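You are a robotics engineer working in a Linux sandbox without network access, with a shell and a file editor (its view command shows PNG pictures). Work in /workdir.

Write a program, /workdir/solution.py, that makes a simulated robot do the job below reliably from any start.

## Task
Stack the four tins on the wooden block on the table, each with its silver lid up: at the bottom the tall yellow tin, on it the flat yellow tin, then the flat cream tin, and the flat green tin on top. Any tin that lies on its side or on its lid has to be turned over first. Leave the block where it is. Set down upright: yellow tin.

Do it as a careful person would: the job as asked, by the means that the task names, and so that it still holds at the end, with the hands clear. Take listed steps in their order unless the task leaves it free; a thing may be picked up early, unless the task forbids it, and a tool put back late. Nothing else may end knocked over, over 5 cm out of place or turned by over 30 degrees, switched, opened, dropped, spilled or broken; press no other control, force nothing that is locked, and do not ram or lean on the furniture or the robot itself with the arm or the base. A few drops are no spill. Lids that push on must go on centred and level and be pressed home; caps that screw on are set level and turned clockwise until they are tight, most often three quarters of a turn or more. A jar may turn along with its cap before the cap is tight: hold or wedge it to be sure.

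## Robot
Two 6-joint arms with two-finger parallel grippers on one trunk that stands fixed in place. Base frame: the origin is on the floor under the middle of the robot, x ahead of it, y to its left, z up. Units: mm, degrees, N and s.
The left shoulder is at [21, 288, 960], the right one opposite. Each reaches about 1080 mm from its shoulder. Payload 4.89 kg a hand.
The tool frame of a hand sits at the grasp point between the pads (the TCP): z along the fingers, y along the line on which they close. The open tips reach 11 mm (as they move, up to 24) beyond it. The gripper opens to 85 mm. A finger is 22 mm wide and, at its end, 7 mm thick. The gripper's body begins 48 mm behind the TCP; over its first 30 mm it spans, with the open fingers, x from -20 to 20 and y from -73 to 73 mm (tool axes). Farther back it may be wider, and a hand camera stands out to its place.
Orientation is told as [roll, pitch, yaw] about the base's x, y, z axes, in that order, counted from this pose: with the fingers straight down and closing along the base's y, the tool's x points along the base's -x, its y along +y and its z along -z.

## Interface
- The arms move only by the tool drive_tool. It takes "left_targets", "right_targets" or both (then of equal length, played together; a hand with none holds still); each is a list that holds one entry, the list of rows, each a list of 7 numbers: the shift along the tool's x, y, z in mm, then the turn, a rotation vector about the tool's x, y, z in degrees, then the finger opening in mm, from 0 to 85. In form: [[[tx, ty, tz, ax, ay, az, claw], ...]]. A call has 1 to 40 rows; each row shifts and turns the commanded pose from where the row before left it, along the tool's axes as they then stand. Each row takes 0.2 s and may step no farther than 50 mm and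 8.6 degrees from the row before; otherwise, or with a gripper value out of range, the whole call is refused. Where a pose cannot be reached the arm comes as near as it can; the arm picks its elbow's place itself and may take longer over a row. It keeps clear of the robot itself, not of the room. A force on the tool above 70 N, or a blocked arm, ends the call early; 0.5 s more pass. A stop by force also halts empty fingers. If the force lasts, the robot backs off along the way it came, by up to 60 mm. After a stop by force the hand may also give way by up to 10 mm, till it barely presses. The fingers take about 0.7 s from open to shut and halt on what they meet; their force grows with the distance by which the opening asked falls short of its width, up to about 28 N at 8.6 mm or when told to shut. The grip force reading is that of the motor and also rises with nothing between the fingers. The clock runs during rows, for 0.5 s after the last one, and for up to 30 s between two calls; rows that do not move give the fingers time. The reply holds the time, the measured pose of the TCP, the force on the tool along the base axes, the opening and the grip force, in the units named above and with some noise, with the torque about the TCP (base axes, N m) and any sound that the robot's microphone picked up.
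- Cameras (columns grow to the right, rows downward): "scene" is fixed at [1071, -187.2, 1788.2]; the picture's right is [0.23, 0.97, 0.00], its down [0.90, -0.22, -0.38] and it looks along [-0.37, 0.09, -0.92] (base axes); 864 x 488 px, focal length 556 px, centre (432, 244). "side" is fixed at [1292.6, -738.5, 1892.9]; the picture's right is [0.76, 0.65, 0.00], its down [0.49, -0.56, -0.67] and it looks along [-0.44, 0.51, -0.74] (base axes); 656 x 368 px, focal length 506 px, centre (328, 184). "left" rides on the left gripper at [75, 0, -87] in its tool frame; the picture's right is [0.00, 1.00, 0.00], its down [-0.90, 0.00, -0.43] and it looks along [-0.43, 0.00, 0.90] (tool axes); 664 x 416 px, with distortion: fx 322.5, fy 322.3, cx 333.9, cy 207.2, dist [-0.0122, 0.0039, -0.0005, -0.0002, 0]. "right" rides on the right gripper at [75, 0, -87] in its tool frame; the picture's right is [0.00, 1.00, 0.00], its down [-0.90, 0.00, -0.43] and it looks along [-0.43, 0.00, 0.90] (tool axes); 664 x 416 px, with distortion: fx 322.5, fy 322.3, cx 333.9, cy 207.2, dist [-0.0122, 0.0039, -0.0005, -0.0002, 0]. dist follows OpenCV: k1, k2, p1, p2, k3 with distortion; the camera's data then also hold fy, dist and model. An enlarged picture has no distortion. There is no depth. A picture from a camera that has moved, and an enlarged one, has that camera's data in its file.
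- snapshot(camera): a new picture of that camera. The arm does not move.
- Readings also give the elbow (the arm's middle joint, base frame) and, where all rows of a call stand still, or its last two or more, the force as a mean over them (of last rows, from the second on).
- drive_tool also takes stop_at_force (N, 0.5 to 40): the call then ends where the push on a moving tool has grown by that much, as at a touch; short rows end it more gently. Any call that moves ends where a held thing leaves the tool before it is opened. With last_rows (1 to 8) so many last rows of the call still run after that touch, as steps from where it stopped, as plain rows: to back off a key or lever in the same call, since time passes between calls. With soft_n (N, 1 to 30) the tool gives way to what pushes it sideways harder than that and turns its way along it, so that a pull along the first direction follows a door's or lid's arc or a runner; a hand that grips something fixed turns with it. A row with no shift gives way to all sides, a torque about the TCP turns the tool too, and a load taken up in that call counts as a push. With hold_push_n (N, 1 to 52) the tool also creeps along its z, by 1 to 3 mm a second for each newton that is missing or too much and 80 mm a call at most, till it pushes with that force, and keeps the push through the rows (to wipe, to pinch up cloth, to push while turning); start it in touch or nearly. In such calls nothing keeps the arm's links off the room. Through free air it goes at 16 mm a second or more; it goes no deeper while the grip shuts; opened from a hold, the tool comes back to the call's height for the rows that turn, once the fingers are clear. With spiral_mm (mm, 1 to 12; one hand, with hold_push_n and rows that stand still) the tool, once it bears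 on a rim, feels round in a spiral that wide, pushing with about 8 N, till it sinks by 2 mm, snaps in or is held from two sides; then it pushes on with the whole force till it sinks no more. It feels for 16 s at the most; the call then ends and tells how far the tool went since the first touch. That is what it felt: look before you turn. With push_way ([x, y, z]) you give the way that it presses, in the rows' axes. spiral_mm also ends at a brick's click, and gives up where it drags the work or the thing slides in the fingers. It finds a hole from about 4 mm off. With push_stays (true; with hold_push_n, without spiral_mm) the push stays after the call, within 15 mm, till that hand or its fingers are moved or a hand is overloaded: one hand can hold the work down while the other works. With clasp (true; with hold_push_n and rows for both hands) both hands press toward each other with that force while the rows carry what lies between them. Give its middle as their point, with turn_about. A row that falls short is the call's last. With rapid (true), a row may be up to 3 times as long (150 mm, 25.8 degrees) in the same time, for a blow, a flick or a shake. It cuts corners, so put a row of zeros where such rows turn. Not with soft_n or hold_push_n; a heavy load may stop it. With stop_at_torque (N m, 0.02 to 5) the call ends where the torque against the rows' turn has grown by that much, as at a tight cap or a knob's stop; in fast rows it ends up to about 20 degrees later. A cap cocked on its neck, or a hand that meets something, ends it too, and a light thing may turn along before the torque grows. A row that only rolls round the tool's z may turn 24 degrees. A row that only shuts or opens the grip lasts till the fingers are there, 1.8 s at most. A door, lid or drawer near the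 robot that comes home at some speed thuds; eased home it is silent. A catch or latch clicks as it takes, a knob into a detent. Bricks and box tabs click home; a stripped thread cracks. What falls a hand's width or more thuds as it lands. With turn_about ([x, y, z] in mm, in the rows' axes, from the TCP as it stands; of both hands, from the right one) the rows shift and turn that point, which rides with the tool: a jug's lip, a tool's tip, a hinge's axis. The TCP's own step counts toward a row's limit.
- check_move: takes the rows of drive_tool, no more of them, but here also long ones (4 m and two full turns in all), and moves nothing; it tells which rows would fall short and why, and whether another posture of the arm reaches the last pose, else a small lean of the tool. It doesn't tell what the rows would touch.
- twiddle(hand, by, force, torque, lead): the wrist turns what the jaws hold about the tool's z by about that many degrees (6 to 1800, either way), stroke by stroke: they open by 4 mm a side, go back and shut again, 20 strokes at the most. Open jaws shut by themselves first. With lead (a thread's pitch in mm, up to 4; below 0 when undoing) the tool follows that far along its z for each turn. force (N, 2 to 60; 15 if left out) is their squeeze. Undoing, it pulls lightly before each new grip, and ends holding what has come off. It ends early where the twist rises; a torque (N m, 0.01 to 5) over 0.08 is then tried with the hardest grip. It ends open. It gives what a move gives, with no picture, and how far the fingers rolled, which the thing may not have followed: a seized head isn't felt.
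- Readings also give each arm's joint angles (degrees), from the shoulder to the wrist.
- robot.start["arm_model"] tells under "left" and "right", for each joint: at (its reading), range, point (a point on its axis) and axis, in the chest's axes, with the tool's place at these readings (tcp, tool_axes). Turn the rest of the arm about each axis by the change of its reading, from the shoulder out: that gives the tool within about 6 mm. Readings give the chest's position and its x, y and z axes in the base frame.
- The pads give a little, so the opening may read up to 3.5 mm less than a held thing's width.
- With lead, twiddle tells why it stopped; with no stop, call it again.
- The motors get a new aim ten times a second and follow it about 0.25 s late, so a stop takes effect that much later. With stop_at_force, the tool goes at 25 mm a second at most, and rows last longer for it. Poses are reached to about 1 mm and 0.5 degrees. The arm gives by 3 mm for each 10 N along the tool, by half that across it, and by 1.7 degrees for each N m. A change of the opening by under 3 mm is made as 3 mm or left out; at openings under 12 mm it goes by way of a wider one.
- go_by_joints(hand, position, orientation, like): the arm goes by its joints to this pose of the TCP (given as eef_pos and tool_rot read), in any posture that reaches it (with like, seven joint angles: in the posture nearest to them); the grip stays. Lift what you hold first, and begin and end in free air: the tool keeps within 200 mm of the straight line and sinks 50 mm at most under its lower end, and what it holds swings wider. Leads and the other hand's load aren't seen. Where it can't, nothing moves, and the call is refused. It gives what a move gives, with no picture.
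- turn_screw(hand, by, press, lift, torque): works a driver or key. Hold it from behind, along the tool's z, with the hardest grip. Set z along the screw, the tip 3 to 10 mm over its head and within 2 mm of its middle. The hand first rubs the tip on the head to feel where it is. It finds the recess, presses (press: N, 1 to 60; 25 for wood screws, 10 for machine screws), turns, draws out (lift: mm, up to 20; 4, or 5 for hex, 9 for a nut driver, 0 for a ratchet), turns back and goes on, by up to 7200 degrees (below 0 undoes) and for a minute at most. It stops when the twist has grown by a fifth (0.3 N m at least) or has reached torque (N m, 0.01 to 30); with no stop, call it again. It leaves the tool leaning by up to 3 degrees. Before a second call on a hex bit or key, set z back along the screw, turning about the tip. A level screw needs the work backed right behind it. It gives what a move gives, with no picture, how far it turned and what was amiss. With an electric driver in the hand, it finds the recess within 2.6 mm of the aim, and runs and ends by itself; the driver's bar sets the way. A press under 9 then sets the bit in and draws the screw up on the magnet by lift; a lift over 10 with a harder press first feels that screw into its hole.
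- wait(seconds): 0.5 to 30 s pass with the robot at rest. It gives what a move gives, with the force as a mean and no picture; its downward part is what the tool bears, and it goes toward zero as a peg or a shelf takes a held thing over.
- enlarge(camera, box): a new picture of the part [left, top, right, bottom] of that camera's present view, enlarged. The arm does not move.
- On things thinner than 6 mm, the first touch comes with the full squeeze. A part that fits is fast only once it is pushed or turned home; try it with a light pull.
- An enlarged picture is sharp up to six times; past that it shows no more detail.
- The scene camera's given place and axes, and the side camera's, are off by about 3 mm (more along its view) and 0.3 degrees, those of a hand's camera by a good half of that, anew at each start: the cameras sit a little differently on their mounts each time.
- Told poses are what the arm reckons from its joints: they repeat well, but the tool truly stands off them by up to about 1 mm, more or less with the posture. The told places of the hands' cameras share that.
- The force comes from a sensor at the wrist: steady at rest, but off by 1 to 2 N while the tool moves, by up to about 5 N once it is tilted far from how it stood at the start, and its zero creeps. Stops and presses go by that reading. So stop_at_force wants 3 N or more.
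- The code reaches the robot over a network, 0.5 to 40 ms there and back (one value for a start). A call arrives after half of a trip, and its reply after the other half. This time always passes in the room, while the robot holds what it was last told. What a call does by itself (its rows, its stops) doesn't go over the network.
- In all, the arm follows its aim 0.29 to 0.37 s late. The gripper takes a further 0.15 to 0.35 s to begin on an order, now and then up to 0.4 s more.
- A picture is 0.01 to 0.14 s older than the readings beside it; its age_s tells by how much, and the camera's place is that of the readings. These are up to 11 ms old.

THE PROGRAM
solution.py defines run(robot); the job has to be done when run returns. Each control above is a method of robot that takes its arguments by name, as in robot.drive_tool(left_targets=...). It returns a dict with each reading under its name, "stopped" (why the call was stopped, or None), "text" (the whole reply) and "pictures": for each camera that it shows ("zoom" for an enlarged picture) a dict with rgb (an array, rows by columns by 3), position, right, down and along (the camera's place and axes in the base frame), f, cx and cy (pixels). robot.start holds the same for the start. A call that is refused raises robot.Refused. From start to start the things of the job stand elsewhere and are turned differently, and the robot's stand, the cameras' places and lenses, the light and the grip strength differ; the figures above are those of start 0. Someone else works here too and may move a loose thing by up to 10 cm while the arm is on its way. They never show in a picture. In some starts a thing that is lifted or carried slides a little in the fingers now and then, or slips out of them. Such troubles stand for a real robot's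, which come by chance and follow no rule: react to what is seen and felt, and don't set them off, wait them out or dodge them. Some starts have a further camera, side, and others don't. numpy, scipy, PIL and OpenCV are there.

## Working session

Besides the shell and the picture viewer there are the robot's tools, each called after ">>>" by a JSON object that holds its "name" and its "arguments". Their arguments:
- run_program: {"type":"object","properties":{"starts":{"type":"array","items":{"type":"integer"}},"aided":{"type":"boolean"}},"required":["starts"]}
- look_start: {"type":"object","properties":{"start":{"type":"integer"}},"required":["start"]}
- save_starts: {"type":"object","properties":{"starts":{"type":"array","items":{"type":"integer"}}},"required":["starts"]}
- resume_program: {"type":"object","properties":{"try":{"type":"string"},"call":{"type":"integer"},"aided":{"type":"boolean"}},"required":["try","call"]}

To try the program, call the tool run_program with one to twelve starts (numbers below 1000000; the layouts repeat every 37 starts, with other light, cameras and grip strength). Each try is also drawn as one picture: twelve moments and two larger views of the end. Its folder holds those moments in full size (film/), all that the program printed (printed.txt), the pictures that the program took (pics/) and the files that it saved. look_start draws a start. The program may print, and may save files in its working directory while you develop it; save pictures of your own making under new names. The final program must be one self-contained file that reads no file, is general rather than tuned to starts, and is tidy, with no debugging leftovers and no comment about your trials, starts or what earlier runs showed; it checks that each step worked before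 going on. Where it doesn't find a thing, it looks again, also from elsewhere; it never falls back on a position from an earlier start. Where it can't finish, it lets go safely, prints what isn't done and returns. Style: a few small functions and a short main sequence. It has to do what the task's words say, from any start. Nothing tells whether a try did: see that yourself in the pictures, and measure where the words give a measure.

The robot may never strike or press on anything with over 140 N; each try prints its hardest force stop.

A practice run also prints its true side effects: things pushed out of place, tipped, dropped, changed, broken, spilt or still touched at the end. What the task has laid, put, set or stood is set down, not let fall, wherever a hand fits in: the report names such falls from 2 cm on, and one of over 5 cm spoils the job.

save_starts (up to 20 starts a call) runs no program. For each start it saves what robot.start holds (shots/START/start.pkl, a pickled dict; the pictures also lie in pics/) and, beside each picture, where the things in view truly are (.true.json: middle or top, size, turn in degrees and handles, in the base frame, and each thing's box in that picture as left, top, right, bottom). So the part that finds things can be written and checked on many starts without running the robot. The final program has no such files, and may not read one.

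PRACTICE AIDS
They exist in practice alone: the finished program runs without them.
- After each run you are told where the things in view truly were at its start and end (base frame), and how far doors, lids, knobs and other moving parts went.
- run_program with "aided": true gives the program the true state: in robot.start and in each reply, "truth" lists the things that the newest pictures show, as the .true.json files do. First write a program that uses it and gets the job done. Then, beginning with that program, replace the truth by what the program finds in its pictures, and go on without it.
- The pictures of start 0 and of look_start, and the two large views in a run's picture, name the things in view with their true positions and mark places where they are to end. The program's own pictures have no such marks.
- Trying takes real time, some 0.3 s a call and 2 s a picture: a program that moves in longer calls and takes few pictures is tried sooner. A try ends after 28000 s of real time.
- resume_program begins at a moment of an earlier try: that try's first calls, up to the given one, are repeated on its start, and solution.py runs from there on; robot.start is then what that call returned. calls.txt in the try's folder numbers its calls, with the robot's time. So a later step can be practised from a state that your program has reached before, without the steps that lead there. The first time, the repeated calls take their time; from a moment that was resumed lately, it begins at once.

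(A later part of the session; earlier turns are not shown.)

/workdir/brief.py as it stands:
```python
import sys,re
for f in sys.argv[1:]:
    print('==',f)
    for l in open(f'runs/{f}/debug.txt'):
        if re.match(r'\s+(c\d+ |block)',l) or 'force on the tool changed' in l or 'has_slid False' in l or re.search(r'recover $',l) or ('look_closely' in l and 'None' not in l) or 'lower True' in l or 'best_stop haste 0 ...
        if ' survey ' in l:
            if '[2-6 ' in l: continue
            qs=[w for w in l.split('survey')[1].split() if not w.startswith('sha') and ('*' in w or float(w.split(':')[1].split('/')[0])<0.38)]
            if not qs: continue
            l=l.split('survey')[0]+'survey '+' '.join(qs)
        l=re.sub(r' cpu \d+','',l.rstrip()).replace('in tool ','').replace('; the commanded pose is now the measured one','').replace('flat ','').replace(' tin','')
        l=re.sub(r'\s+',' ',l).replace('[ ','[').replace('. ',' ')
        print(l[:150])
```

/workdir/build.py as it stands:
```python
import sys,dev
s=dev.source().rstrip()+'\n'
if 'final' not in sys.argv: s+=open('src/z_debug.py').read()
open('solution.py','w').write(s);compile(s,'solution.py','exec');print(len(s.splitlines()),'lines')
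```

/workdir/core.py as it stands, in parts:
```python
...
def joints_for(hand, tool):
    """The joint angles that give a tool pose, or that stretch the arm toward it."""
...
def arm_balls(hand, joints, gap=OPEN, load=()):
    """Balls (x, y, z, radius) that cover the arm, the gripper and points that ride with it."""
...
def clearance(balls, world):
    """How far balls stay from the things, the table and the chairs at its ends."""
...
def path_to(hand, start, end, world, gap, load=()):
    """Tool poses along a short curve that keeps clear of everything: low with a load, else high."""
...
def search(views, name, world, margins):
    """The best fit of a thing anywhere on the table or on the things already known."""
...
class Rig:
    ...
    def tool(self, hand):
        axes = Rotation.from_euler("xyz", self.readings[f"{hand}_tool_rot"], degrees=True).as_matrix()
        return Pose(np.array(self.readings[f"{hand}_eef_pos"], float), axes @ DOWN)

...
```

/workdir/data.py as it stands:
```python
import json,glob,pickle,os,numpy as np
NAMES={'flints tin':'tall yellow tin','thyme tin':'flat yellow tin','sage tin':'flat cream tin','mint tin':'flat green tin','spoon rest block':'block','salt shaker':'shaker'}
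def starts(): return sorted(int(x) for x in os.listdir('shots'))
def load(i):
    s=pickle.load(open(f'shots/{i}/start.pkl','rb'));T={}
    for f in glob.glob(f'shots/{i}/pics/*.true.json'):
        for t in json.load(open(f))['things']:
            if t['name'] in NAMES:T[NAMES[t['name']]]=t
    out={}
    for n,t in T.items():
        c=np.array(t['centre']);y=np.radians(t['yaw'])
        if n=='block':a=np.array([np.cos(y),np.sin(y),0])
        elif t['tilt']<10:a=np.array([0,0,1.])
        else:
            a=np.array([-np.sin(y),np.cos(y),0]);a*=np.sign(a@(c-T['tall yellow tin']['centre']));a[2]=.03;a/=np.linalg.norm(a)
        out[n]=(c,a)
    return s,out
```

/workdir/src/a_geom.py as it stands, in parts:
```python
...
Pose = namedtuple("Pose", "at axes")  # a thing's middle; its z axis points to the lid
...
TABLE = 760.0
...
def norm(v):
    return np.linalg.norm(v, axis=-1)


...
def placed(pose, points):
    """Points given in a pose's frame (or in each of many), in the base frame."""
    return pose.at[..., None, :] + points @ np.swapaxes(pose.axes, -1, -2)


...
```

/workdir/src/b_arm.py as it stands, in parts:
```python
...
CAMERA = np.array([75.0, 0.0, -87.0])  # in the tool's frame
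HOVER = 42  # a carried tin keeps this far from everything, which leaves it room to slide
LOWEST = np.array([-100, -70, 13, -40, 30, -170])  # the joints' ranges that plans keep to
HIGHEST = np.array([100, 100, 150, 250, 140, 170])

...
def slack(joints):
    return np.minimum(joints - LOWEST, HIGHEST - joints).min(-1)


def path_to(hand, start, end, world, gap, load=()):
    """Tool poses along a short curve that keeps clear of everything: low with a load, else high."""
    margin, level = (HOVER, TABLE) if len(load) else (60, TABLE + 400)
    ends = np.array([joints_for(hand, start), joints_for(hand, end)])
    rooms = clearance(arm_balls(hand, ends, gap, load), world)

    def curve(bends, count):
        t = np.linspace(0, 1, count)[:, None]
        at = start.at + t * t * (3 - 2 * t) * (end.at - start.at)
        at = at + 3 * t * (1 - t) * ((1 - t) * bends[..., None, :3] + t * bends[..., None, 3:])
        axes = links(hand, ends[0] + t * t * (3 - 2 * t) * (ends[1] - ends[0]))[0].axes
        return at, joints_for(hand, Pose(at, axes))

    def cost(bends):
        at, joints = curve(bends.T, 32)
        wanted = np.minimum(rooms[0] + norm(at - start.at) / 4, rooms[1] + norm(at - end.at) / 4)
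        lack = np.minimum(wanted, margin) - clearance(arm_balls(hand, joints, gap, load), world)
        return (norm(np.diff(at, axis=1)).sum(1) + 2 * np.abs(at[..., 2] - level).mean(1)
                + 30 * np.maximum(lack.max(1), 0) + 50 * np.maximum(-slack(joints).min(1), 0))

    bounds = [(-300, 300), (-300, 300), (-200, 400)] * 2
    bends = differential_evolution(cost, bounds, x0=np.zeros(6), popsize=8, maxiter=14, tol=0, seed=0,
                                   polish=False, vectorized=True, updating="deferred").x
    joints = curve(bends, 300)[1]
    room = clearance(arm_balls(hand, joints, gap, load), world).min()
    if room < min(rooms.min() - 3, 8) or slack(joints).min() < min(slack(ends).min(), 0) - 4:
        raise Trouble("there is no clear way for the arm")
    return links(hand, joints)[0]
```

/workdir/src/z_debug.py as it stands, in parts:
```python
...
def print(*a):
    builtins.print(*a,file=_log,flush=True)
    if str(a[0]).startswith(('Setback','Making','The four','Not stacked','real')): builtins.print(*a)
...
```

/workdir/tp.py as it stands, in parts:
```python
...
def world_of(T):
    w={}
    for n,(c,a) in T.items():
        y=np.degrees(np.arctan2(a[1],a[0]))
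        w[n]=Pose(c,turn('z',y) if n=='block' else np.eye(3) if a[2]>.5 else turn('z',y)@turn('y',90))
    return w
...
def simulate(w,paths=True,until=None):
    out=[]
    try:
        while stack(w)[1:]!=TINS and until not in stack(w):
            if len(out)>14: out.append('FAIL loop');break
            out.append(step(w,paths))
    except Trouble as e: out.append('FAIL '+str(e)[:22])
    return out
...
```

```bash
cd /workdir && cat > sl.py <<'E'
import sys,glob,re
for f in sorted(sum((glob.glob(f'runs/{a}*/debug.txt') for a in sys.argv[1:]),[])):
    L=open(f).read().splitlines()
    for i,l in enumerate(L):
        if 'left the tool' in l:
            at=re.search(r'\{\} (\[.*?\])',l)[1];row=re.search(r'row (\d+)',l)[1]
            prev=next((p for p in L[i::-1] if 'has_slid' in p or 'survey' in p),'')
            pc=next((p for p in L[i-1::-1] if re.match(r'\s+c\d+',p)),'')
            name=re.search(r'the (.*?) tin',next(p for p in L[i:] if p.startswith('Setback')))[1]
            nx=next((p for p in L[i:] if 'look_closely' in p and name in p),'')
            e=re.search(r'in tool.*? gap',prev);t=re.search(r'tilt \S+$',prev)
            print(f[5:-10],name[:8],'from',re.search(r'\[.*?\]',pc)[0],'row',row,at,e and e[0][8:-4],t and t[0],'->',' '.join(re.findall(r'\[.*?\]',nx)[1:3]))
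E
python3 sl.py 011 012 015 016 | sed 's/\.[0-9]\([],  ]\)/\1/g'; ls runs/*/log.pkl
```

```text
011_start8 flat cre from [802, 50, 832] row 8 [792, 16, 952] [0 0 5] e=0 tilt 0/0 -> [762  61 785. ] [0. 0. 1.]
011_start8 flat cre from [762, 60, 790] row 7 [762, 61, 832] None None -> [761  56 785. ] [0. 0. 1.]
011_start8 flat gre from [971, 70, 832] row 10 [949, 4, 934] [ 1 -0  2] e=-30 tilt 0/0 -> [956  39 785. ] [0. 0. 1.]
011_start8 flat gre from [958, 38, 792] row 7 [957, 38, 833] None None -> [958  48.  785. ] [0. 0. 1.]
012_start12 flat cre from [863, 211, 803] row 6 [863, 211, 839] None None -> [861 198 793. ] [-1.  -0 -0. ]
012_start12 flat cre from [852, 215, 919] row 9 [835, 214, 950] [-3  1 12] e=75 tilt 83/81 -> [865 189 785. ] [0. 0. 1.]
012_start12 flat gre from [998, 235, 835] row 7 [921, 268, 850] [ 4.  1. -0.] e=105 tilt 90/88 -> [901 256 785. ] [0. 0. 1.]
012_start12 flat cre from [760, -26, 941] row 6 [735, -72, 857] [1.  1 5] e=0 tilt 0/3 -> [742.  -55 793. ] [-0 -1.   0. ]
015_start16 flat cre from [928, 258, 843] row 7 [872, 266, 867] [ 4 -0 19] e=-45 tilt 90/88 -> [887 225 785. ] [0. 0. 1.]
015_start16 flat gre from [901, 100, 803] row 6 [901, 100, 837] None None -> [915 106 793. ] [-0 -1.   0. ]
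015_start18 flat yel from [956, -370, 790] row 7 [957, -370, 832] None None -> 
015_start18 flat cre from [809, 144, 856] row 5 [805, 142, 857] [8 0 9. ] e=-42 tilt 56/55 -> [876.  110 785. ] [0. 0. 1.]
015_start18 flat gre from [973, 164, 835] row 11 [901, 175, 850] [-4 -0  0] e=-102 tilt 88/88 -> [923 190 793. ] [0 0 0. ]
015_start19 flat cre from [792, 90, 791] row 7 [792, 90, 833] None None -> [792  89 785. ] [0. 0. 1.]
015_start19 flat cre from [791, 89, 833] row 9 [850, 48, 955] [ 2 -1  4. ] e=-45 tilt 0/0 -> [843  48 785. ] [0. 0. 1.]
015_start19 flat gre from [853, 186, 860] row 7 [833, 202, 860] [ 4 -1  4] e=-154 tilt 81/81 -> [937 156 785. ] [ 0. -0. -1.]
015_start19 flat gre from [745, 255, 854] row 8 [755, 246, 846] [ 6 -0  5] e=-45 tilt 39/37 -> [770 310 785. ] [0. 0. 1.]
015_start19 flat gre from [815, 204, 958] row 4 [827, 165, 996] [11 -1.  21. ] e=-29 tilt 0/1 -> [788 241 785. ] [0. 0. 1.]
016_start48 flat gre from [791, 259, 934] row 10 [837, 250, 920] [4 1.  4. ] e=-72 tilt 87/87 -> 
016_start52 tall yel from [981, 261, 840] row 11 [981, 262, 919] None None -> [1067  303  796. ] [1. 0. 0.]
016_start52 flat yel from [758, -264, 834] row 8 [759, -259, 843] [5 0 1. ] e=135 tilt 90/88 -> [ 750 -222  785. ] [0. 0. 1.]
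016_start52 tall yel from [720, 64, 838] row 5 [711, 66, 864] [-2 -1 42] e=-34 tilt 80/80 -> [712  92 796. ] [-0. -1.  0.]
016_start52 flat gre from [711, 153, 950] row 8 [724, 77, 1041] [ 2 -1  4] e=-15 tilt 0/0 -> 
runs/003_start0/log.pkl
runs/007_start1/log.pkl
runs/008_start2/log.pkl
runs/008_start3/log.pkl
runs/008_start5/log.pkl
runs/009_start0/log.pkl
runs/009_start1/log.pkl
runs/009_start2/log.pkl
runs/009_start3/log.pkl
runs/010_start0/log.pkl
runs/010_start2/log.pkl
runs/010_start3/log.pkl
runs/011_start1/log.pkl
runs/011_start4/log.pkl
runs/011_start6/log.pkl
runs/011_start7/log.pkl
runs/011_start9/log.pkl
runs/015_start11/log.pkl
runs/015_start15/log.pkl
runs/015_start16/log.pkl
runs/015_start17/log.pkl
```

View /workdir/runs/016_start52/film.png

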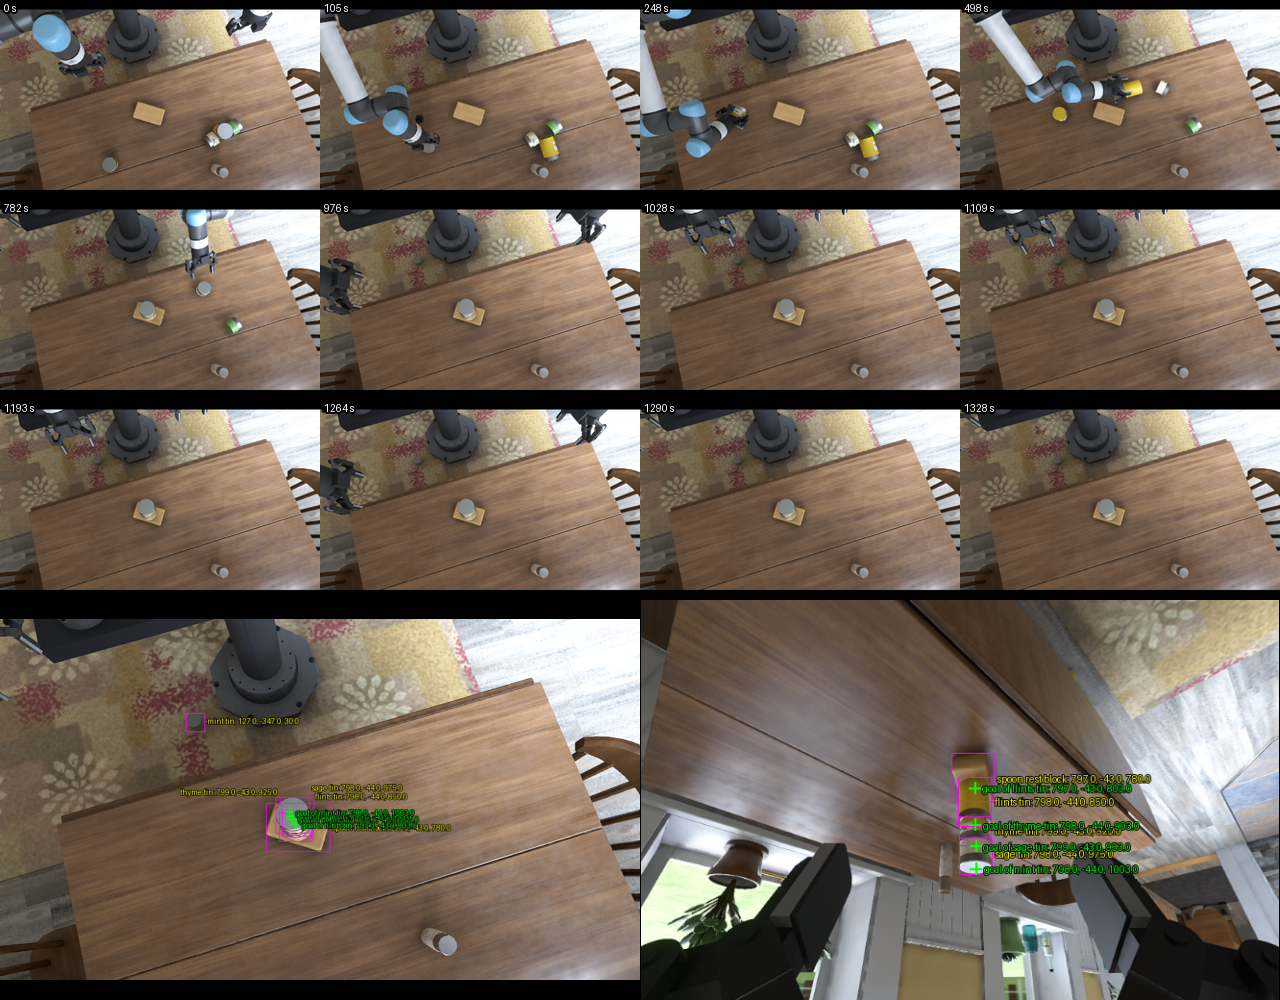

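```bash
cd /workdir && export OMP_NUM_THREADS=1 && cat > hp.py <<'E'
# collect the carries to the stack from the offline plan, once
import pickle,tp
from tp import *
out=[]
def rec(hand,a,b,w,gap,load=()):
    if len(load): out.append((i,hand,tuple(a),tuple(b),{k:tuple(v) for k,v in w.items()},load))
tp.path_to=rec
for i in map(int,sys.argv[2:]): simulate(world_of(load(i)[1]))
pickle.dump(out,open(sys.argv[1],'wb'))
E
cat > hq.py <<'E'
import pickle,time
from tp import *
cs=pickle.load(open('c1.pk','rb'))+pickle.load(open('c2.pk','rb'));R=[];t=time.time()
for i,hand,a,b,w,ld in cs:
    a,b,w=Pose(*a),Pose(*b),{k:Pose(*v) for k,v in w.items()}
    p=path_to(hand,a,b,w,70,ld);c=placed(p,ld).mean(1);low=placed(p,ld)[...,2].min(1)-TABLE
    ds=np.r_[0,norm(np.diff(p.at,axis=0))];room=clearance(arm_balls(hand,joints_for(hand,p),70,ld),w)
    hi=low>120;ex=np.abs(c[:,0]-830)
    R.append((b.at[2]>900,ds.sum(),ds[hi].sum(),(ds*hi*np.maximum(ex-60,0)).sum()/100,c[hi,0].min(initial=2000),room.min(),room[60:240].min(),c[:,0].min()))
    if '-v' in sys.argv and b.at[2]>1040: print(i,a.at.round(),b.at.round(),np.round(R[-1][1:]))
R=np.array(R)
for k in (0,1): print('stack' if k else 'table',(R[:,0]==k).sum(),'len/highlen/exposure/minx/room/midroom/minx mean',R[R[:,0]==k,1:].mean(0).round(),'min',R[R[:,0]==k,4:].min(0).round())
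print(round(time.time()-t),'s')
E
(python3 hp.py c1.pk $(seq 0 9) & python3 hp.py c2.pk $(seq 10 19); wait) && python3 hq.py -v
```

```text
0 [860.  80. 833.] [ 928. -300. 1073.] [497. 401.  58. 880.  40.  66. 861.]
1 [760. 240. 833.] [ 881.  -85. 1073.] [449. 334.   0. 784.  40.  54. 761.]
2 [750. 110. 833.] [ 939.  -19. 1073.] [384. 296.  14. 767.  40.  41. 751.]
3 [740. 160. 833.] [ 942.  -33. 1073.] [409. 320.  16. 773.  40.  51. 739.]
4 [730. -10. 833.] [ 851. -127. 1073.] [379. 293.   2. 761.  40.  54. 729.]
5 [740. 150. 833.] [ 937.  -84. 1073.] [428. 305.  16. 810.  40.  48. 739.]
6 [760. 200. 833.] [ 761.  -28. 1073.] [382. 288.   2. 762.  40.  49. 761.]
7 [760. 240. 833.] [ 872. -203. 1073.] [540. 369.   0. 828.  40.  47. 761.]
8 [780.  50. 833.] [ 815. -140. 1073.] [374. 293.   0. 770.  40.  51. 769.]
9 [760. 240. 833.] [ 816.  -87. 1073.] [448. 306.   0. 807.  40.  46. 761.]
10 [760.  80. 833.] [ 830. -138. 1073.] [378. 273.   0. 772.  40.  42. 761.]
11 [800. 210. 833.] [ 747.  -10. 1073.] [384. 297.  17. 748.  40.  45. 748.]
12 [750. 310. 833.] [ 819.  100. 1073.] [391. 277.   0. 770.  40.  45. 751.]
13 [760. 240. 833.] [ 711.  -66. 1073.] [443. 340. 253. 684.  40.  66. 684.]
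14 [760.  80. 833.] [ 894. -110. 1073.] [388. 306.   0. 769.  40.  50. 757.]
15 [760. 180. 833.] [ 797.  -43. 1073.] [383. 300.   0. 775.  24.  47. 759.]
16 [750. -90. 833.] [ 961.   -5. 1073.] [382. 300.  28. 771.  40.  47. 751.]
17 [860. 240. 833.] [ 996.   -9. 1073.] [423. 332.  71. 858.  40.  55. 858.]
18 [760. 240. 833.] [ 928. -188. 1073.] [562. 356.  19. 871.  40.  68. 761.]
19 [760. 240. 833.] [ 947.  -63. 1073.] [453. 350.  26. 797.  40.  45. 761.]
table 58 len/highlen/exposure/minx/room/midroom/minx mean [ 156.    0.    0. 2000.   39.   45.  765.] min [2000.   17.   32.  664.]
stack 80 len/highlen/exposure/minx/room/midroom/minx mean [ 344.  194.   26. 1071.   40.   49.  791.] min [659.  24.  41. 631.]
67 s
```

```bash
cd /workdir && export OMP_NUM_THREADS=1 && python3 - <<'E'
p='src/b_arm.py';s=open(p).read()
s=s.replace('''HOVER = 42  # a carried tin keeps this far from everything, which leaves it room to slide
''','''HOVER = 42  # a carried tin keeps this far from everything, which leaves it room to slide
MIDDLE = 830  # the x halfway between the table's near edge and the end of the arms' reach
''')
old=s[s.index('    """Tool poses along a short curve'):s.index('    ends = np.array([joints_for(hand, start)')]
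s=s.replace(old,'''    """Tool poses along a short, clear curve: high if empty, else low and away from the table's edge."""
    margin, level, width = (HOVER, TABLE, 80) if len(load) else (60, TABLE + 400, np.inf)
''')
old=s[s.index('        return (norm(np.diff(at, axis=1))'):s.index('    bounds = [(-300')]
s=s.replace(old,'''        astray = np.abs(at[..., 2] - level) * np.hypot(1, (at[..., 0] - MIDDLE) / width)
        return (norm(np.diff(at, axis=1)).sum(1) + 2 * astray.mean(1)
                + 30 * np.maximum(lack.max(1), 0) + 50 * np.maximum(-slack(joints).min(1), 0))

''')
open(p,'w').write(s)
E
python3 hq.py -v
```

```text
0 [860.  80. 833.] [ 928. -300. 1073.] [501. 401.  11. 836.  40.  59. 836.]
1 [760. 240. 833.] [ 881.  -85. 1073.] [465. 335.   0. 814.  40.  70. 761.]
2 [750. 110. 833.] [ 939.  -19. 1073.] [399. 287.  13. 802.  40.  49. 751.]
3 [740. 160. 833.] [ 942.  -33. 1073.] [419. 301.  17. 810.  40.  54. 739.]
4 [730. -10. 833.] [ 851. -127. 1073.] [437. 300.   0. 814.  40.  59. 729.]
5 [740. 150. 833.] [ 937.  -84. 1073.] [422. 314.  14. 796.  40.  46. 739.]
6 [760. 200. 833.] [ 761.  -28. 1073.] [399. 296.   1. 762.  40.  49. 761.]
7 [760. 240. 833.] [ 872. -203. 1073.] [548. 335.   0. 812.  40.  59. 761.]
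8 [780.  50. 833.] [ 815. -140. 1073.] [368. 274.   0. 790.  40.  42. 779.]
9 [760. 240. 833.] [ 816.  -87. 1073.] [442. 313.   0. 795.  40.  45. 761.]
10 [760.  80. 833.] [ 830. -138. 1073.] [403. 289.   0. 827.  40.  52. 761.]
11 [800. 210. 833.] [ 747.  -10. 1073.] [399. 302.   3. 748.  40.  47. 748.]
12 [750. 310. 833.] [ 819.  100. 1073.] [376. 279.   0. 795.  40.  42. 751.]
13 [760. 240. 833.] [ 711.  -66. 1073.] [493. 315.  19. 712.  40.  53. 712.]
14 [760.  80. 833.] [ 894. -110. 1073.] [379. 280.   0. 791.  40.  44. 761.]
15 [760. 180. 833.] [ 797.  -43. 1073.] [396. 294.   0. 786.  24.  43. 758.]
16 [750. -90. 833.] [ 961.   -5. 1073.] [417. 284.  27. 823.  40.  54. 751.]
17 [860. 240. 833.] [ 996.   -9. 1073.] [472. 349.  66. 817.  40.  78. 817.]
18 [760. 240. 833.] [ 928. -188. 1073.] [550. 341.  11. 813.  40.  49. 761.]
19 [760. 240. 833.] [ 947.  -63. 1073.] [504. 371.  21. 807.  40.  79. 761.]
table 58 len/highlen/exposure/minx/room/midroom/minx mean [ 155.    0.    0. 2000.   39.   46.  765.] min [2000.   17.   29.  664.]
stack 80 len/highlen/exposure/minx/room/midroom/minx mean [ 364.  191.    9. 1059.   40.   50.  779.] min [708.  24.  39. 631.]
70 s
```

```bash
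cd /workdir && python3 build.py && df -h /workdir | tail -1
```

```text
1059 lines
/dev/vda        252G  2.5G   79G   4% /
```

>>> {"name": "run_program", "arguments": {"starts": [74,76,77,79,84,86,87,88,112,118,126,129], "aided": true}}

```text
start 74: the program ran to its end; ended at 434 s after 198 calls; force stops 0; side effects: none; picture: runs/017_start74/film.png
truly, at the start (base frame, mm): flints tin middle [963.0, 30.0, 810.0], turned -165.0 degrees; spoon rest block middle [928.0, -300.0, 780.0], turned -132.0 degrees; thyme tin middle [783.0, -358.0, 785.0], turned -155.0 degrees; sage tin middle [1001.0, -27.0, 793.0], turned -166.0 degrees; mint tin middle [960.0, 96.0, 793.0], turned -165.0 degrees
truly, at the end (base frame, mm): flints tin middle [923.0, -294.0, 850.0], turned 119.0 degrees; spoon rest block middle [928.0, -300.0, 780.0], turned -132.0 degrees; thyme tin middle [923.0, -294.0, 925.0], turned -153.0 degrees; sage tin middle [922.0, -294.0, 975.0], turned 171.0 degrees; mint tin middle [923.0, -294.0, 1025.0], turned 8.0 degrees
truly, parts that move: table leaf turns from 0 (shut) to 88 (open) degrees: -0 at the start, -0 to -0 on the way, -0 at the end
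Setback: the fingers missed the flat yellow tin.
Setback: the flat green tin has slipped out of the fingers.
The four tins are stacked on the block.
real 1864 cpu 104 robot 433.4 calls 198

start 76: the program ran to its end; ended at 391 s after 191 calls; force stops 0; side effects: none; picture: runs/017_start76/film.png
truly, at the start (base frame, mm): flints tin middle [883.0, 203.0, 810.0], turned -151.0 degrees; spoon rest block middle [939.0, -19.0, 780.0], turned 3.0 degrees; thyme tin middle [942.0, -258.0, 785.0], turned 91.0 degrees; sage tin middle [888.0, 132.0, 793.0], turned -149.0 degrees; mint tin middle [865.0, 267.0, 793.0], turned -150.0 degrees
truly, at the end (base frame, mm): flints tin middle [941.0, -21.0, 850.0], turned -136.0 degrees; spoon rest block middle [939.0, -19.0, 780.0], turned 3.0 degrees; thyme tin middle [940.0, -21.0, 925.0], turned 108.0 degrees; sage tin middle [941.0, -20.0, 975.0], turned -74.0 degrees; mint tin middle [943.0, -21.0, 1025.0], turned -3.0 degrees
truly, parts that move: table leaf turns from 0 (shut) to 88 (open) degrees: -0 at the start, -0 to -0 on the way, -0 at the end
Setback: the flat yellow tin is no longer where it was.
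The four tins are stacked on the block.
real 1649 cpu 94 robot 390.3 calls 191

start 77: the program ran to its end; ended at 370 s after 183 calls; force stops 0; side effects: none; picture: runs/017_start77/film.png
truly, at the start (base frame, mm): flints tin middle [798.0, 192.0, 810.0], turned -70.0 degrees; spoon rest block middle [942.0, -33.0, 780.0], turned -26.0 degrees; thyme tin middle [922.0, -269.0, 785.0], turned 167.0 degrees; sage tin middle [861.0, 209.0, 792.0], turned -69.0 degrees; mint tin middle [740.0, 160.0, 793.0], turned -71.0 degrees
truly, at the end (base frame, mm): flints tin middle [942.0, -33.0, 850.0], turned -85.0 degrees; spoon rest block middle [942.0, -33.0, 780.0], turned -26.0 degrees; thyme tin middle [942.0, -33.0, 925.0], turned -178.0 degrees; sage tin middle [943.0, -33.0, 975.0], turned -66.0 degrees; mint tin middle [946.0, -34.0, 1025.0], turned 24.0 degrees
truly, parts that move: table leaf turns from 0 (shut) to 88 (open) degrees: -0 at the start, -0 to -0 on the way, -0 at the end
The four tins are stacked on the block.
real 1590 cpu 84 robot 369.7 calls 183

start 79: the program ran to its end; ended at 418 s after 201 calls; force stops 0; side effects: none; picture: runs/017_start79/film.png
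truly, at the start (base frame, mm): flints tin middle [799.0, 187.0, 810.0], turned -63.0 degrees; spoon rest block middle [937.0, -84.0, 780.0], turned 109.0 degrees; thyme tin middle [907.0, -224.0, 785.0], turned -38.0 degrees; sage tin middle [854.0, 220.0, 792.0], turned -65.0 degrees; mint tin middle [745.0, 153.0, 793.0], turned -63.0 degrees
truly, at the end (base frame, mm): flints tin middle [936.0, -84.0, 850.0], turned -84.0 degrees; spoon rest block middle [937.0, -84.0, 780.0], turned 109.0 degrees; thyme tin middle [938.0, -83.0, 925.0], turned -39.0 degrees; sage tin middle [938.0, -83.0, 975.0], turned -117.0 degrees; mint tin middle [938.0, -83.0, 1025.0], turned 43.0 degrees
truly, parts that move: table leaf turns from 0 (shut) to 88 (open) degrees: -0 at the start, -0 to -0 on the way, -0 at the end
Setback: the flat cream tin has slipped out of the fingers.
Setback: the flat green tin has slipped out of the fingers.
The four tins are stacked on the block.
real 1779 cpu 95 robot 417.2 calls 201

start 84: the program ran to its end; ended at 400 s after 191 calls; force stops 0; side effects: none; picture: runs/017_start84/film.png
truly, at the start (base frame, mm): flints tin middle [936.0, 130.0, 810.0], turned -180.0 degrees; spoon rest block middle [830.0, -138.0, 780.0], turned -174.0 degrees; thyme tin middle [794.0, -338.0, 785.0], turned -17.0 degrees; sage tin middle [942.0, 65.0, 793.0], turned 180.0 degrees; mint tin middle [941.0, 195.0, 793.0], turned -179.0 degrees
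truly, at the end (base frame, mm): flints tin middle [831.0, -139.0, 850.0], turned -179.0 degrees; spoon rest block middle [830.0, -138.0, 780.0], turned -174.0 degrees; thyme tin middle [832.0, -138.0, 925.0], turned -3.0 degrees; sage tin middle [834.0, -137.0, 975.0], turned -135.0 degrees; mint tin middle [836.0, -137.0, 1025.0], turned 69.0 degrees
truly, parts that move: table leaf turns from 0 (shut) to 88 (open) degrees: -0 at the start, -0 to -0 on the way, -0 at the end
Setback: the flat yellow tin is no longer where it was.
The four tins are stacked on the block.
real 1763 cpu 97 robot 399.9 calls 191

start 86: the program ran to its end; ended at 447 s after 219 calls; force stops 0; side effects: none; picture: runs/017_start86/film.png
truly, at the start (base frame, mm): flints tin middle [935.0, 237.0, 810.0], turned 103.0 degrees; spoon rest block middle [819.0, 100.0, 780.0], turned -62.0 degrees; thyme tin middle [892.0, -211.0, 785.0], turned -9.0 degrees; sage tin middle [875.0, 209.0, 793.0], turned 103.0 degrees; mint tin middle [1002.0, 237.0, 793.0], turned 104.0 degrees
truly, at the end (base frame, mm): flints tin middle [819.0, 101.0, 850.0], turned 88.0 degrees; spoon rest block middle [819.0, 100.0, 780.0], turned -62.0 degrees; thyme tin middle [820.0, 101.0, 925.0], turned 21.0 degrees; sage tin middle [821.0, 100.0, 975.0], turned -85.0 degrees; mint tin middle [822.0, 100.0, 1025.0], turned 101.0 degrees
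truly, parts that move: table leaf turns from 0 (shut) to 88 (open) degrees: -0 at the start, -0 to -0 on the way, -0 at the end
Setback: the fingers missed the flat cream tin.
The four tins are stacked on the block.
real 1884 cpu 98 robot 446.7 calls 219

start 87: the program ran to its end; ended at 741 s after 356 calls; force stops 0; side effects: none; picture: runs/017_start87/film.png
truly, at the start (base frame, mm): flints tin middle [901.0, 216.0, 810.0], turned 87.0 degrees; spoon rest block middle [711.0, -66.0, 780.0], turned 82.0 degrees; thyme tin middle [796.0, -323.0, 785.0], turned 60.0 degrees; sage tin middle [835.0, 200.0, 793.0], turned 86.0 degrees; mint tin middle [965.0, 203.0, 793.0], turned 87.0 degrees
truly, at the end (base frame, mm): flints tin middle [711.0, -66.0, 850.0], turned 57.0 degrees; spoon rest block middle [711.0, -66.0, 780.0], turned 82.0 degrees; thyme tin middle [711.0, -65.0, 925.0], turned 111.0 degrees; sage tin middle [711.0, -66.0, 975.0], turned 35.0 degrees; mint tin middle [711.0, -64.0, 1025.0], turned 50.0 degrees
truly, parts that move: table leaf turns from 0 (shut) to 88 (open) degrees: -0 at the start, -0 to -0 on the way, -0 at the end
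Setback: the flat yellow tin has slipped out of the fingers.
Setback: the flat yellow tin has slipped out of the fingers.
Setback: the flat yellow tin has slipped out of the fingers.
Setback: the flat cream tin has slipped out of the fingers.
Setback: the flat green tin has slipped out of the fingers.
Setback: the flat green tin has slipped out of the fingers.
The four tins are stacked on the block.
real 2908 cpu 160 robot 740.0 calls 356

start 88: the program ran to its end; ended at 389 s after 183 calls; force stops 0; side effects: none; picture: runs/017_start88/film.png
truly, at the start (base frame, mm): flints tin middle [987.0, 226.0, 810.0], turned -135.0 degrees; spoon rest block middle [894.0, -110.0, 780.0], turned 8.0 degrees; thyme tin middle [752.0, -225.0, 785.0], turned -121.0 degrees; sage tin middle [1014.0, 159.0, 793.0], turned -134.0 degrees; mint tin middle [938.0, 268.0, 793.0], turned -135.0 degrees
truly, at the end (base frame, mm): flints tin middle [893.0, -111.0, 850.0], turned -134.0 degrees; spoon rest block middle [894.0, -110.0, 780.0], turned 8.0 degrees; thyme tin middle [895.0, -111.0, 925.0], turned -106.0 degrees; sage tin middle [895.0, -111.0, 975.0], turned -61.0 degrees; mint tin middle [897.0, -111.0, 1025.0], turned -53.0 degrees
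truly, parts that move: table leaf turns from 0 (shut) to 88 (open) degrees: -0 at the start, -0 to -0 on the way, -0 at the end
The four tins are stacked on the block.
real 1686 cpu 86 robot 388.7 calls 183

start 112: the program ran to its end; ended at 360 s after 179 calls; force stops 0; side effects: none; picture: runs/017_start112/film.png
truly, at the start (base frame, mm): flints tin middle [964.0, 251.0, 810.0], turned 157.0 degrees; spoon rest block middle [881.0, -85.0, 780.0], turned 112.0 degrees; thyme tin middle [852.0, -244.0, 785.0], turned 58.0 degrees; sage tin middle [920.0, 199.0, 793.0], turned 158.0 degrees; mint tin middle [984.0, 313.0, 793.0], turned 157.0 degrees
truly, at the end (base frame, mm): flints tin middle [882.0, -87.0, 850.0], turned 115.0 degrees; spoon rest block middle [881.0, -85.0, 780.0], turned 112.0 degrees; thyme tin middle [883.0, -86.0, 925.0], turned 73.0 degrees; sage tin middle [885.0, -86.0, 975.0], turned -101.0 degrees; mint tin middle [886.0, -85.0, 1025.0], turned 91.0 degrees
truly, parts that move: table leaf turns from 0 (shut) to 88 (open) degrees: -0 at the start, -0 to -0 on the way, -0 at the end
The four tins are stacked on the block.
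real 1489 cpu 83 robot 359.7 calls 179

start 118: the program ran to its end; ended at 479 s after 227 calls; force stops 0; side effects: none; picture: runs/017_start118/film.png
truly, at the start (base frame, mm): flints tin middle [949.0, 161.0, 810.0], turned 130.0 degrees; spoon rest block middle [872.0, -203.0, 780.0], turned -50.0 degrees; thyme tin middle [666.0, -323.0, 785.0], turned -129.0 degrees; sage tin middle [897.0, 123.0, 793.0], turned 130.0 degrees; mint tin middle [993.0, 209.0, 793.0], turned 129.0 degrees
truly, at the end (base frame, mm): flints tin middle [870.0, -201.0, 850.0], turned 125.0 degrees; spoon rest block middle [872.0, -203.0, 780.0], turned -50.0 degrees; thyme tin middle [871.0, -201.0, 925.0], turned -133.0 degrees; sage tin middle [872.0, -201.0, 975.0], turned -141.0 degrees; mint tin middle [871.0, -201.0, 1025.0], turned 99.0 degrees
truly, parts that move: table leaf turns from 0 (shut) to 88 (open) degrees: -0 at the start, -0 to -0 on the way, -0 at the end
Setback: the tall yellow tin is no longer where it was.
Setback: the flat green tin has slipped out of the fingers.
Setback: the flat green tin has slipped out of the fingers.
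The four tins are stacked on the block.
real 2052 cpu 114 robot 478.7 calls 227

start 126: the program ran to its end; ended at 369 s after 187 calls; force stops 0; side effects: none; picture: runs/017_start126/film.png
truly, at the start (base frame, mm): flints tin middle [982.0, 260.0, 810.0], turned -163.0 degrees; spoon rest block middle [797.0, -43.0, 780.0], turned 56.0 degrees; thyme tin middle [972.0, -283.0, 785.0], turned -55.0 degrees; sage tin middle [1006.0, 200.0, 793.0], turned -164.0 degrees; mint tin middle [980.0, 327.0, 793.0], turned -163.0 degrees
truly, at the end (base frame, mm): flints tin middle [797.0, -43.0, 850.0], turned -149.0 degrees; spoon rest block middle [797.0, -43.0, 780.0], turned 56.0 degrees; thyme tin middle [798.0, -43.0, 925.0], turned -39.0 degrees; sage tin middle [798.0, -42.0, 975.0], turned -165.0 degrees; mint tin middle [799.0, -41.0, 1025.0], turned -30.0 degrees
truly, parts that move: table leaf turns from 0 (shut) to 88 (open) degrees: -0 at the start, -0 to -0 on the way, -0 at the end
The four tins are stacked on the block.
real 1581 cpu 82 robot 368.9 calls 187

start 129: the program ran to its end; ended at 372 s after 185 calls; force stops 0; side effects: none; picture: runs/017_start129/film.png
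truly, at the start (base frame, mm): flints tin middle [917.0, 180.0, 810.0], turned 81.0 degrees; spoon rest block middle [928.0, -188.0, 780.0], turned -119.0 degrees; thyme tin middle [961.0, -370.0, 785.0], turned 122.0 degrees; sage tin middle [854.0, 185.0, 793.0], turned 80.0 degrees; mint tin middle [980.0, 165.0, 793.0], turned 81.0 degrees
truly, at the end (base frame, mm): flints tin middle [930.0, -185.0, 850.0], turned 51.0 degrees; spoon rest block middle [928.0, -188.0, 780.0], turned -119.0 degrees; thyme tin middle [931.0, -185.0, 925.0], turned 137.0 degrees; sage tin middle [932.0, -185.0, 975.0], turned -99.0 degrees; mint tin middle [933.0, -186.0, 1025.0], turned 69.0 degrees
truly, parts that move: table leaf turns from 0 (shut) to 88 (open) degrees: -0 at the start, -0 to -0 on the way, -0 at the end
The four tins are stacked on the block.
real 1598 cpu 85 robot 371.4 calls 185
```

```bash
cd /workdir && sed -n 1,50p runs/017_start74/debug.txt | grep -v "^      c[0-9]" | cut -c1-220; echo ......; n=$(grep -n "^Setback" runs/017_start86/debug.txt | cut -d: -f1); sed -n "$((n-5)),$((n+5))p" runs/017_start86/debug.txt | cut -c1-220
```

```text
[2-6 t=7.8 cpu 16] survey blo:0.72/5082 blo*:0.72/5082 yel:0.58/3844 yel*:0.58/3844 yel:0.56/2541 yel*:0.56/2541 cre:0.45/2026 cre*:0.45/2026 gre:0.56/1873 gre*:0.56/1873 sha:0.34/2515 sha*:0.34/2515
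      block err[0.2 2.5 0. ] tilt 0/0 | tyel err[1.3 1.4 0. ] tilt 0/0 | fyel err[2.1 1.2 0. ] tilt 0/0 | fcre err[2.4 3.6 0. ] tilt 90/88 | fgre err[ 3.5  2.6 -0. ] tilt 90/88 | shaker[1134.  -19.  840.]
[7-8 t=31.2 cpu 0] look_closely tall yellow tin yel:0.60/549 [966.  30. 810.] [0. 0. 1.] err[3. 0. 0.]
[13-14 t=43.9 cpu 1] has_slid False q 0.57/0.55 of 432 in tool [26.5 -2.7 16.5] e=-60.0 gap 71.2 firm True tyel err[2.8 0.8 0.3] tilt 0/0
[6-14 t=43.9 cpu 2] pick_up tall yellow tin right in tool [26.5 -2.7 16.5] e=-60.0 gap 71.2 firm True q [  8.  74.  26. 133.  37. -51.]
  best_stop haste 0.3 from [968.8  30.8 917.3] [-0. -0.  1.] -> [ 928.2 -297.5  850. ] [0. 0. 1.] q [ -1.  54.  84. 198.  89.  -0.] cpu 0
[15-16 t=49.2 cpu 1] has_slid False q 0.57/0.57 of 463 in tool [26.5 -2.7 16.5] e=-60.0 gap 71.2 firm True tyel err[ 3.  -0.2  0.3] tilt 4/4
[17-18 t=52.7 cpu 1] has_slid False q 0.62/0.61 of 473 in tool [26.5 -2.7 16.5] e=-60.0 gap 71.2 firm True tyel err[ 2.3 -2.   0.6] tilt 7/7
[19-20 t=56.3 cpu 1] has_slid False q 0.63/0.63 of 473 in tool [26.5 -2.7 16.5] e=-60.0 gap 71.2 firm True tyel err[ 2.  -3.3  0.5] tilt 0/0
[20-21 t=56.3 cpu 0] look_closely block blo:0.19/61 None
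[21-25 t=56.3 cpu 2] survey blo:0.65/3034 yel:0.44/1252 cre:0.49/1905 gre:0.64/1940 sha:0.37/2536
      block err[-3.5  2.1 -0. ] tilt 0/0 | tyel err[ 2.  -3.3  0.5] tilt 0/0 | fyel err[-3.5  0.6 -0. ] tilt 0/0 | fcre err[1.7 3.8 0. ] tilt 90/88 | fgre err[1.4 2.2 0. ] tilt 90/88 | shaker err[ 2.3  3.5 -0. ] tilt 0/0
    call 28 t=66.2 stopped in row 14 (right hand): the force on the tool changed by as much as was asked; the commanded pose now lies on the row's line, as far along as the tool got {} [923.2, -295.4, 881.7] [0.1, 1.4, 2
[28-29 t=66.2 cpu 1] has_slid False q 0.63/0.62 of 473 in tool [26.5 -2.7 16.5] e=-60.0 gap 71.2 firm True tyel err[ 1.3 -3.1  0.5] tilt 0/0
[25-29 t=66.2 cpu 1] lower True off [-0.2 -0.2  0.5]
[32-36 t=77.2 cpu 3] survey blo:0.59/3731 yel:0.61/3770 yel:0.55/2541 cre:0.46/2508 gre:0.62/2601 sha:0.32/2544 sha*:0.32/2544
      block err[-0.5  1.7 -0. ] tilt 0/0 | tyel err[1.4 0.9 0. ] tilt 0/0 | fyel err[ 2.1  1.5 -0. ] tilt 0/0 | fcre err[1.8 3.7 0. ] tilt 90/88 | fgre err[1.4 2.  0. ] tilt 90/88 | shaker err[-2.9  0.9  0. ] tilt 0/0
[37-38 t=87.2 cpu 0] look_closely flat yellow tin yel:0.60/480 [ 783.1 -360.2  785. ] [0. 0. 1.] err[ 0.1 -2.2 -0. ]
Setback: the fingers missed the flat yellow tin.
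[41-44 t=103.9 cpu 0] recover 
[45-49 t=108.6 cpu 6] survey blo:0.55/3755 yel:0.61/3770 yel:-0.18/2538 cre:0.47/2508 gre:0.62/2600 sha:0.31/2545 yel*:0.52/2551 sha*:0.31/2545
      block err[-0.5  2.7  0. ] tilt 0/0 | tyel err[1.4 0.9 0. ] tilt 0/0 | fyel err[1.1 2.3 0. ] tilt 0/0 | fcre err[1.8 3.7 0. ] tilt 90/88 | fgre err[1.4 1.8 0. ] tilt 90/88 | shaker err[-3.2  0.9  0. ] tilt 0/0
[50-51 t=124.1 cpu 0] look_closely flat yellow tin yel:0.60/276 [ 848.5 -388.3  785. ] [0. 0. 1.] err[-1.5  0.7  0. ]
[56-57 t=135.9 cpu 0] has_slid False q 0.48/0.48 of 330 in tool [-0.9 -2.3  5.5] e=15.0 gap 65.6 firm True fyel err[-2.2  0.5  0.4] tilt 0/0
[49-57 t=135.9 cpu 3] pick_up flat yellow tin right in tool [-0.9 -2.3  5.5] e=15.0 gap 65.6 firm True q [-12.  45.  68. 114.  75.  93.]
  best_stop haste 0.3 from [ 846.8 -387.5  866.4] [0. 0. 1.] -> [ 924.4 -293.1  925. ] [0. 0. 1.] q [ -5.  56.  40.  98.  75. 101.] cpu 0
[58-59 t=141.3 cpu 1] has_slid False q 0.49/0.49 of 330 in tool [-0.9 -2.3  5.5] e=15.0 gap 65.6 firm True fyel err[-2.2  1.2  0.3] tilt 0/0
[60-61 t=144.4 cpu 1] has_slid False q 0.48/0.48 of 330 in tool [-0.9 -2.3  5.5] e=15.0 gap 65.6 firm True fyel err[-2.2  0.6  0. ] tilt 0/0
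[61-62 t=144.4 cpu 0] look_closely tall yellow tin yel:0.47/250 [ 921.1 -293.5  850. ] [0. 0. 1.] err[-1.9  0.5  0. ]
    call 65 t=152.2 stopped in row 14 (right hand): the force on the tool changed by as much as was asked; the commanded pose now lies on the row's line, as far along as the tool got {} [923.0, -294.7, 930.9] [0.6, 0.4, 
[65-66 t=152.2 cpu 0] has_slid False q 0.48/0.48 of 330 in tool [-0.9 -2.3  5.5] e=15.0 gap 65.6 firm True fyel err[-2.1  0.5  0.3] tilt 0/0
[62-66 t=152.2 cpu 0] lower True off [-0.2  0.   0.3]
[69-73 t=165.5 cpu 3] survey blo:0.60/3700 yel:0.58/2575 cre:0.45/2507 gre:0.62/2601 yel:0.53/2493 sha:0.31/2544 sha*:0.31/2544
      block err[-0.   1.1 -0. ] tilt 0/0 | tyel err[ 2.2 -0.1  0. ] tilt 0/0 | fyel err[1.2 2.6 0. ] tilt 0/0 | fcre err[1.7 3.8 0. ] tilt 90/88 | fgre err[1.4 1.9 0. ] tilt 90/88 | shaker err[-3.1  1.   0. ] tilt 0/0
......
[95-99 t=207.3 cpu 1] lower True off [-0.1  0.2  0.1]
[102-106 t=219.5 cpu 2] survey blo:0.65/3637 yel:0.64/2855 yel:0.61/2483 cre:0.63/2568 gre:0.66/2491 sha:0.42/2232
      block err[ 0.9 -1.1  0. ] tilt 0/0 | tyel err[ 3.2 -0.1 -0. ] tilt 0/0 | fyel err[ 1.2 -0.6  0. ] tilt 0/0 | fcre err[1.2 1.4 0. ] tilt 0/0 | fgre err[ 1.2 -0.5  0. ] tilt 90/88 | shaker err[ 7.7 -0.4 -0. ] tilt 0/
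[107-108 t=227.7 cpu 0] look_closely flat cream tin cre:0.57/444 [727.5 291.1 785. ] [0. 0. 1.] err[-1.5  1.1  0. ]
      c111 t=236.6 rows 8 claw 54 gap 54.0 grip 0.1 [726.5, 291.7, 790.9] [1.4, 0.4, 0.6]
Setback: the fingers missed the flat cream tin.
[111-114 t=244.1 cpu 0] recover 
[115-119 t=249.0 cpu 5] survey blo:0.65/3640 yel:0.65/2854 yel:0.61/2482 cre:0.02/2578 gre:0.65/2495 sha:0.40/2269 cre*:0.63/2573
      block err[ 0.4 -1.2  0. ] tilt 0/0 | tyel err[ 3.3 -0.4 -0. ] tilt 0/0 | fyel err[ 1.2 -0.7  0. ] tilt 0/0 | fcre err[0.6 1.5 0. ] tilt 0/0 | fgre err[ 1.3 -0.5  0. ] tilt 90/88 | shaker err[ 6.8  0.  -0. ] tilt 0/
[120-121 t=259.8 cpu 0] look_closely flat cream tin cre:0.49/480 [676.3 276.  785. ] [0. 0. 1.] err[-2.7  1.   0. ]
      c124 t=268.2 rows 8 claw 54 gap 66.1 grip 28.4 [676.6, 276.4, 791.2] [0.1, 0.5, 4.2]
```

```bash
cd /workdir && python3 sl.py 017 | sed 's/\.[0-9]\([],  ]\)/\1/g'; python3 brief.py 017_start87 | cut -c1-170 | grep -v "^ call\|survey" | head -40
```

```text
017_start118 flat gre from [755, 241, 791] row 7 [756, 241, 833] None None -> [749 247 785. ] [0. 0. 1.]
017_start118 flat gre from [748, 247, 832] row 6 [784, 199, 877] [1 0.  3] e=-30 tilt 0/0 -> [769 230 785. ] [0. 0. 1.]
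017_start74 flat gre from [826, -1, 976] row 4 [823, -44, 1014] [ 1 -2  4] e=-15 tilt 0/0 -> [817.   64 785. ] [0. 0. 1.]
017_start79 flat cre from [737, -56, 859] row 6 [735, -44, 849] [ 1 -1.   9] e=-45 tilt 34/32 -> [727   5 785. ] [0. 0. 1.]
017_start79 flat gre from [751, 150, 869] row 10 [751, 151, 837] [22 -0.  36. ] e=-31 tilt 1/1 -> [750 151 785. ] [0. 0. 1.]
017_start87 flat yel from [798, -324, 833] row 6 [816, -258, 894] [ 1 -1  8. ] e=0 tilt 0/0 -> [ 803.  -263  785. ] [0. 0. 1.]
017_start87 flat yel from [802, -263, 833] row 8 [815, -176, 936] [ 1 -1  5] e=-15 tilt 0/0 -> [ 792 -162  785. ] [0. 0. 1.]
017_start87 flat yel from [792, -162, 790] row 10 [792, -161, 861] None None -> [ 792 -151  785. ] [0. 0. 1.]
017_start87 flat cre from [852, 130, 898] row 8 [825, 57, 995] [0 0.  4] e=-0 tilt 0/0 -> [877 187 793. ] [0 0 0. ]
017_start87 flat gre from [825, 158, 953] row 9 [808, 54, 1052] [2 0 3] e=-15 tilt 0/0 -> [851 117 785. ] [0. 0. 1.]
017_start87 flat gre from [860, 99, 965] row 5 [850, 76, 1018] [ 3 -0  3] e=-30 tilt 0/0 -> [867 103 785. ] [0. 0. 1.]
== 017_start87
Setback: the yellow has slipped out of the fingers.
Setback: the yellow has slipped out of the fingers.
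Setback: the yellow has slipped out of the fingers.
Setback: the cream has slipped out of the fingers.
[230-231 t=486.4] has_slid True q 0.48/0.05 of 280 [-21.3 -0.4 33.3] e=-128.5 gap 50.0 firm False fgre err[0.1 0.5 1.7] tilt 90/90
[223-231 t=486.4] pick_up green left [-21.3 -0.4 33.3] e=-128.5 gap 50.0 firm False q [-6 73 23 93 60 85.]
 best_stop haste 15 from [968.1 258.5 794.7] [1 0 0.] -> [970 260 793.] [1 0 0.] q [-10 75 25 89 43 77.]
Setback: the green has slipped out of the fingers.
Setback: the green has slipped out of the fingers.
The fours are stacked on the block.
real 2908 robot 740.0 calls 356
```

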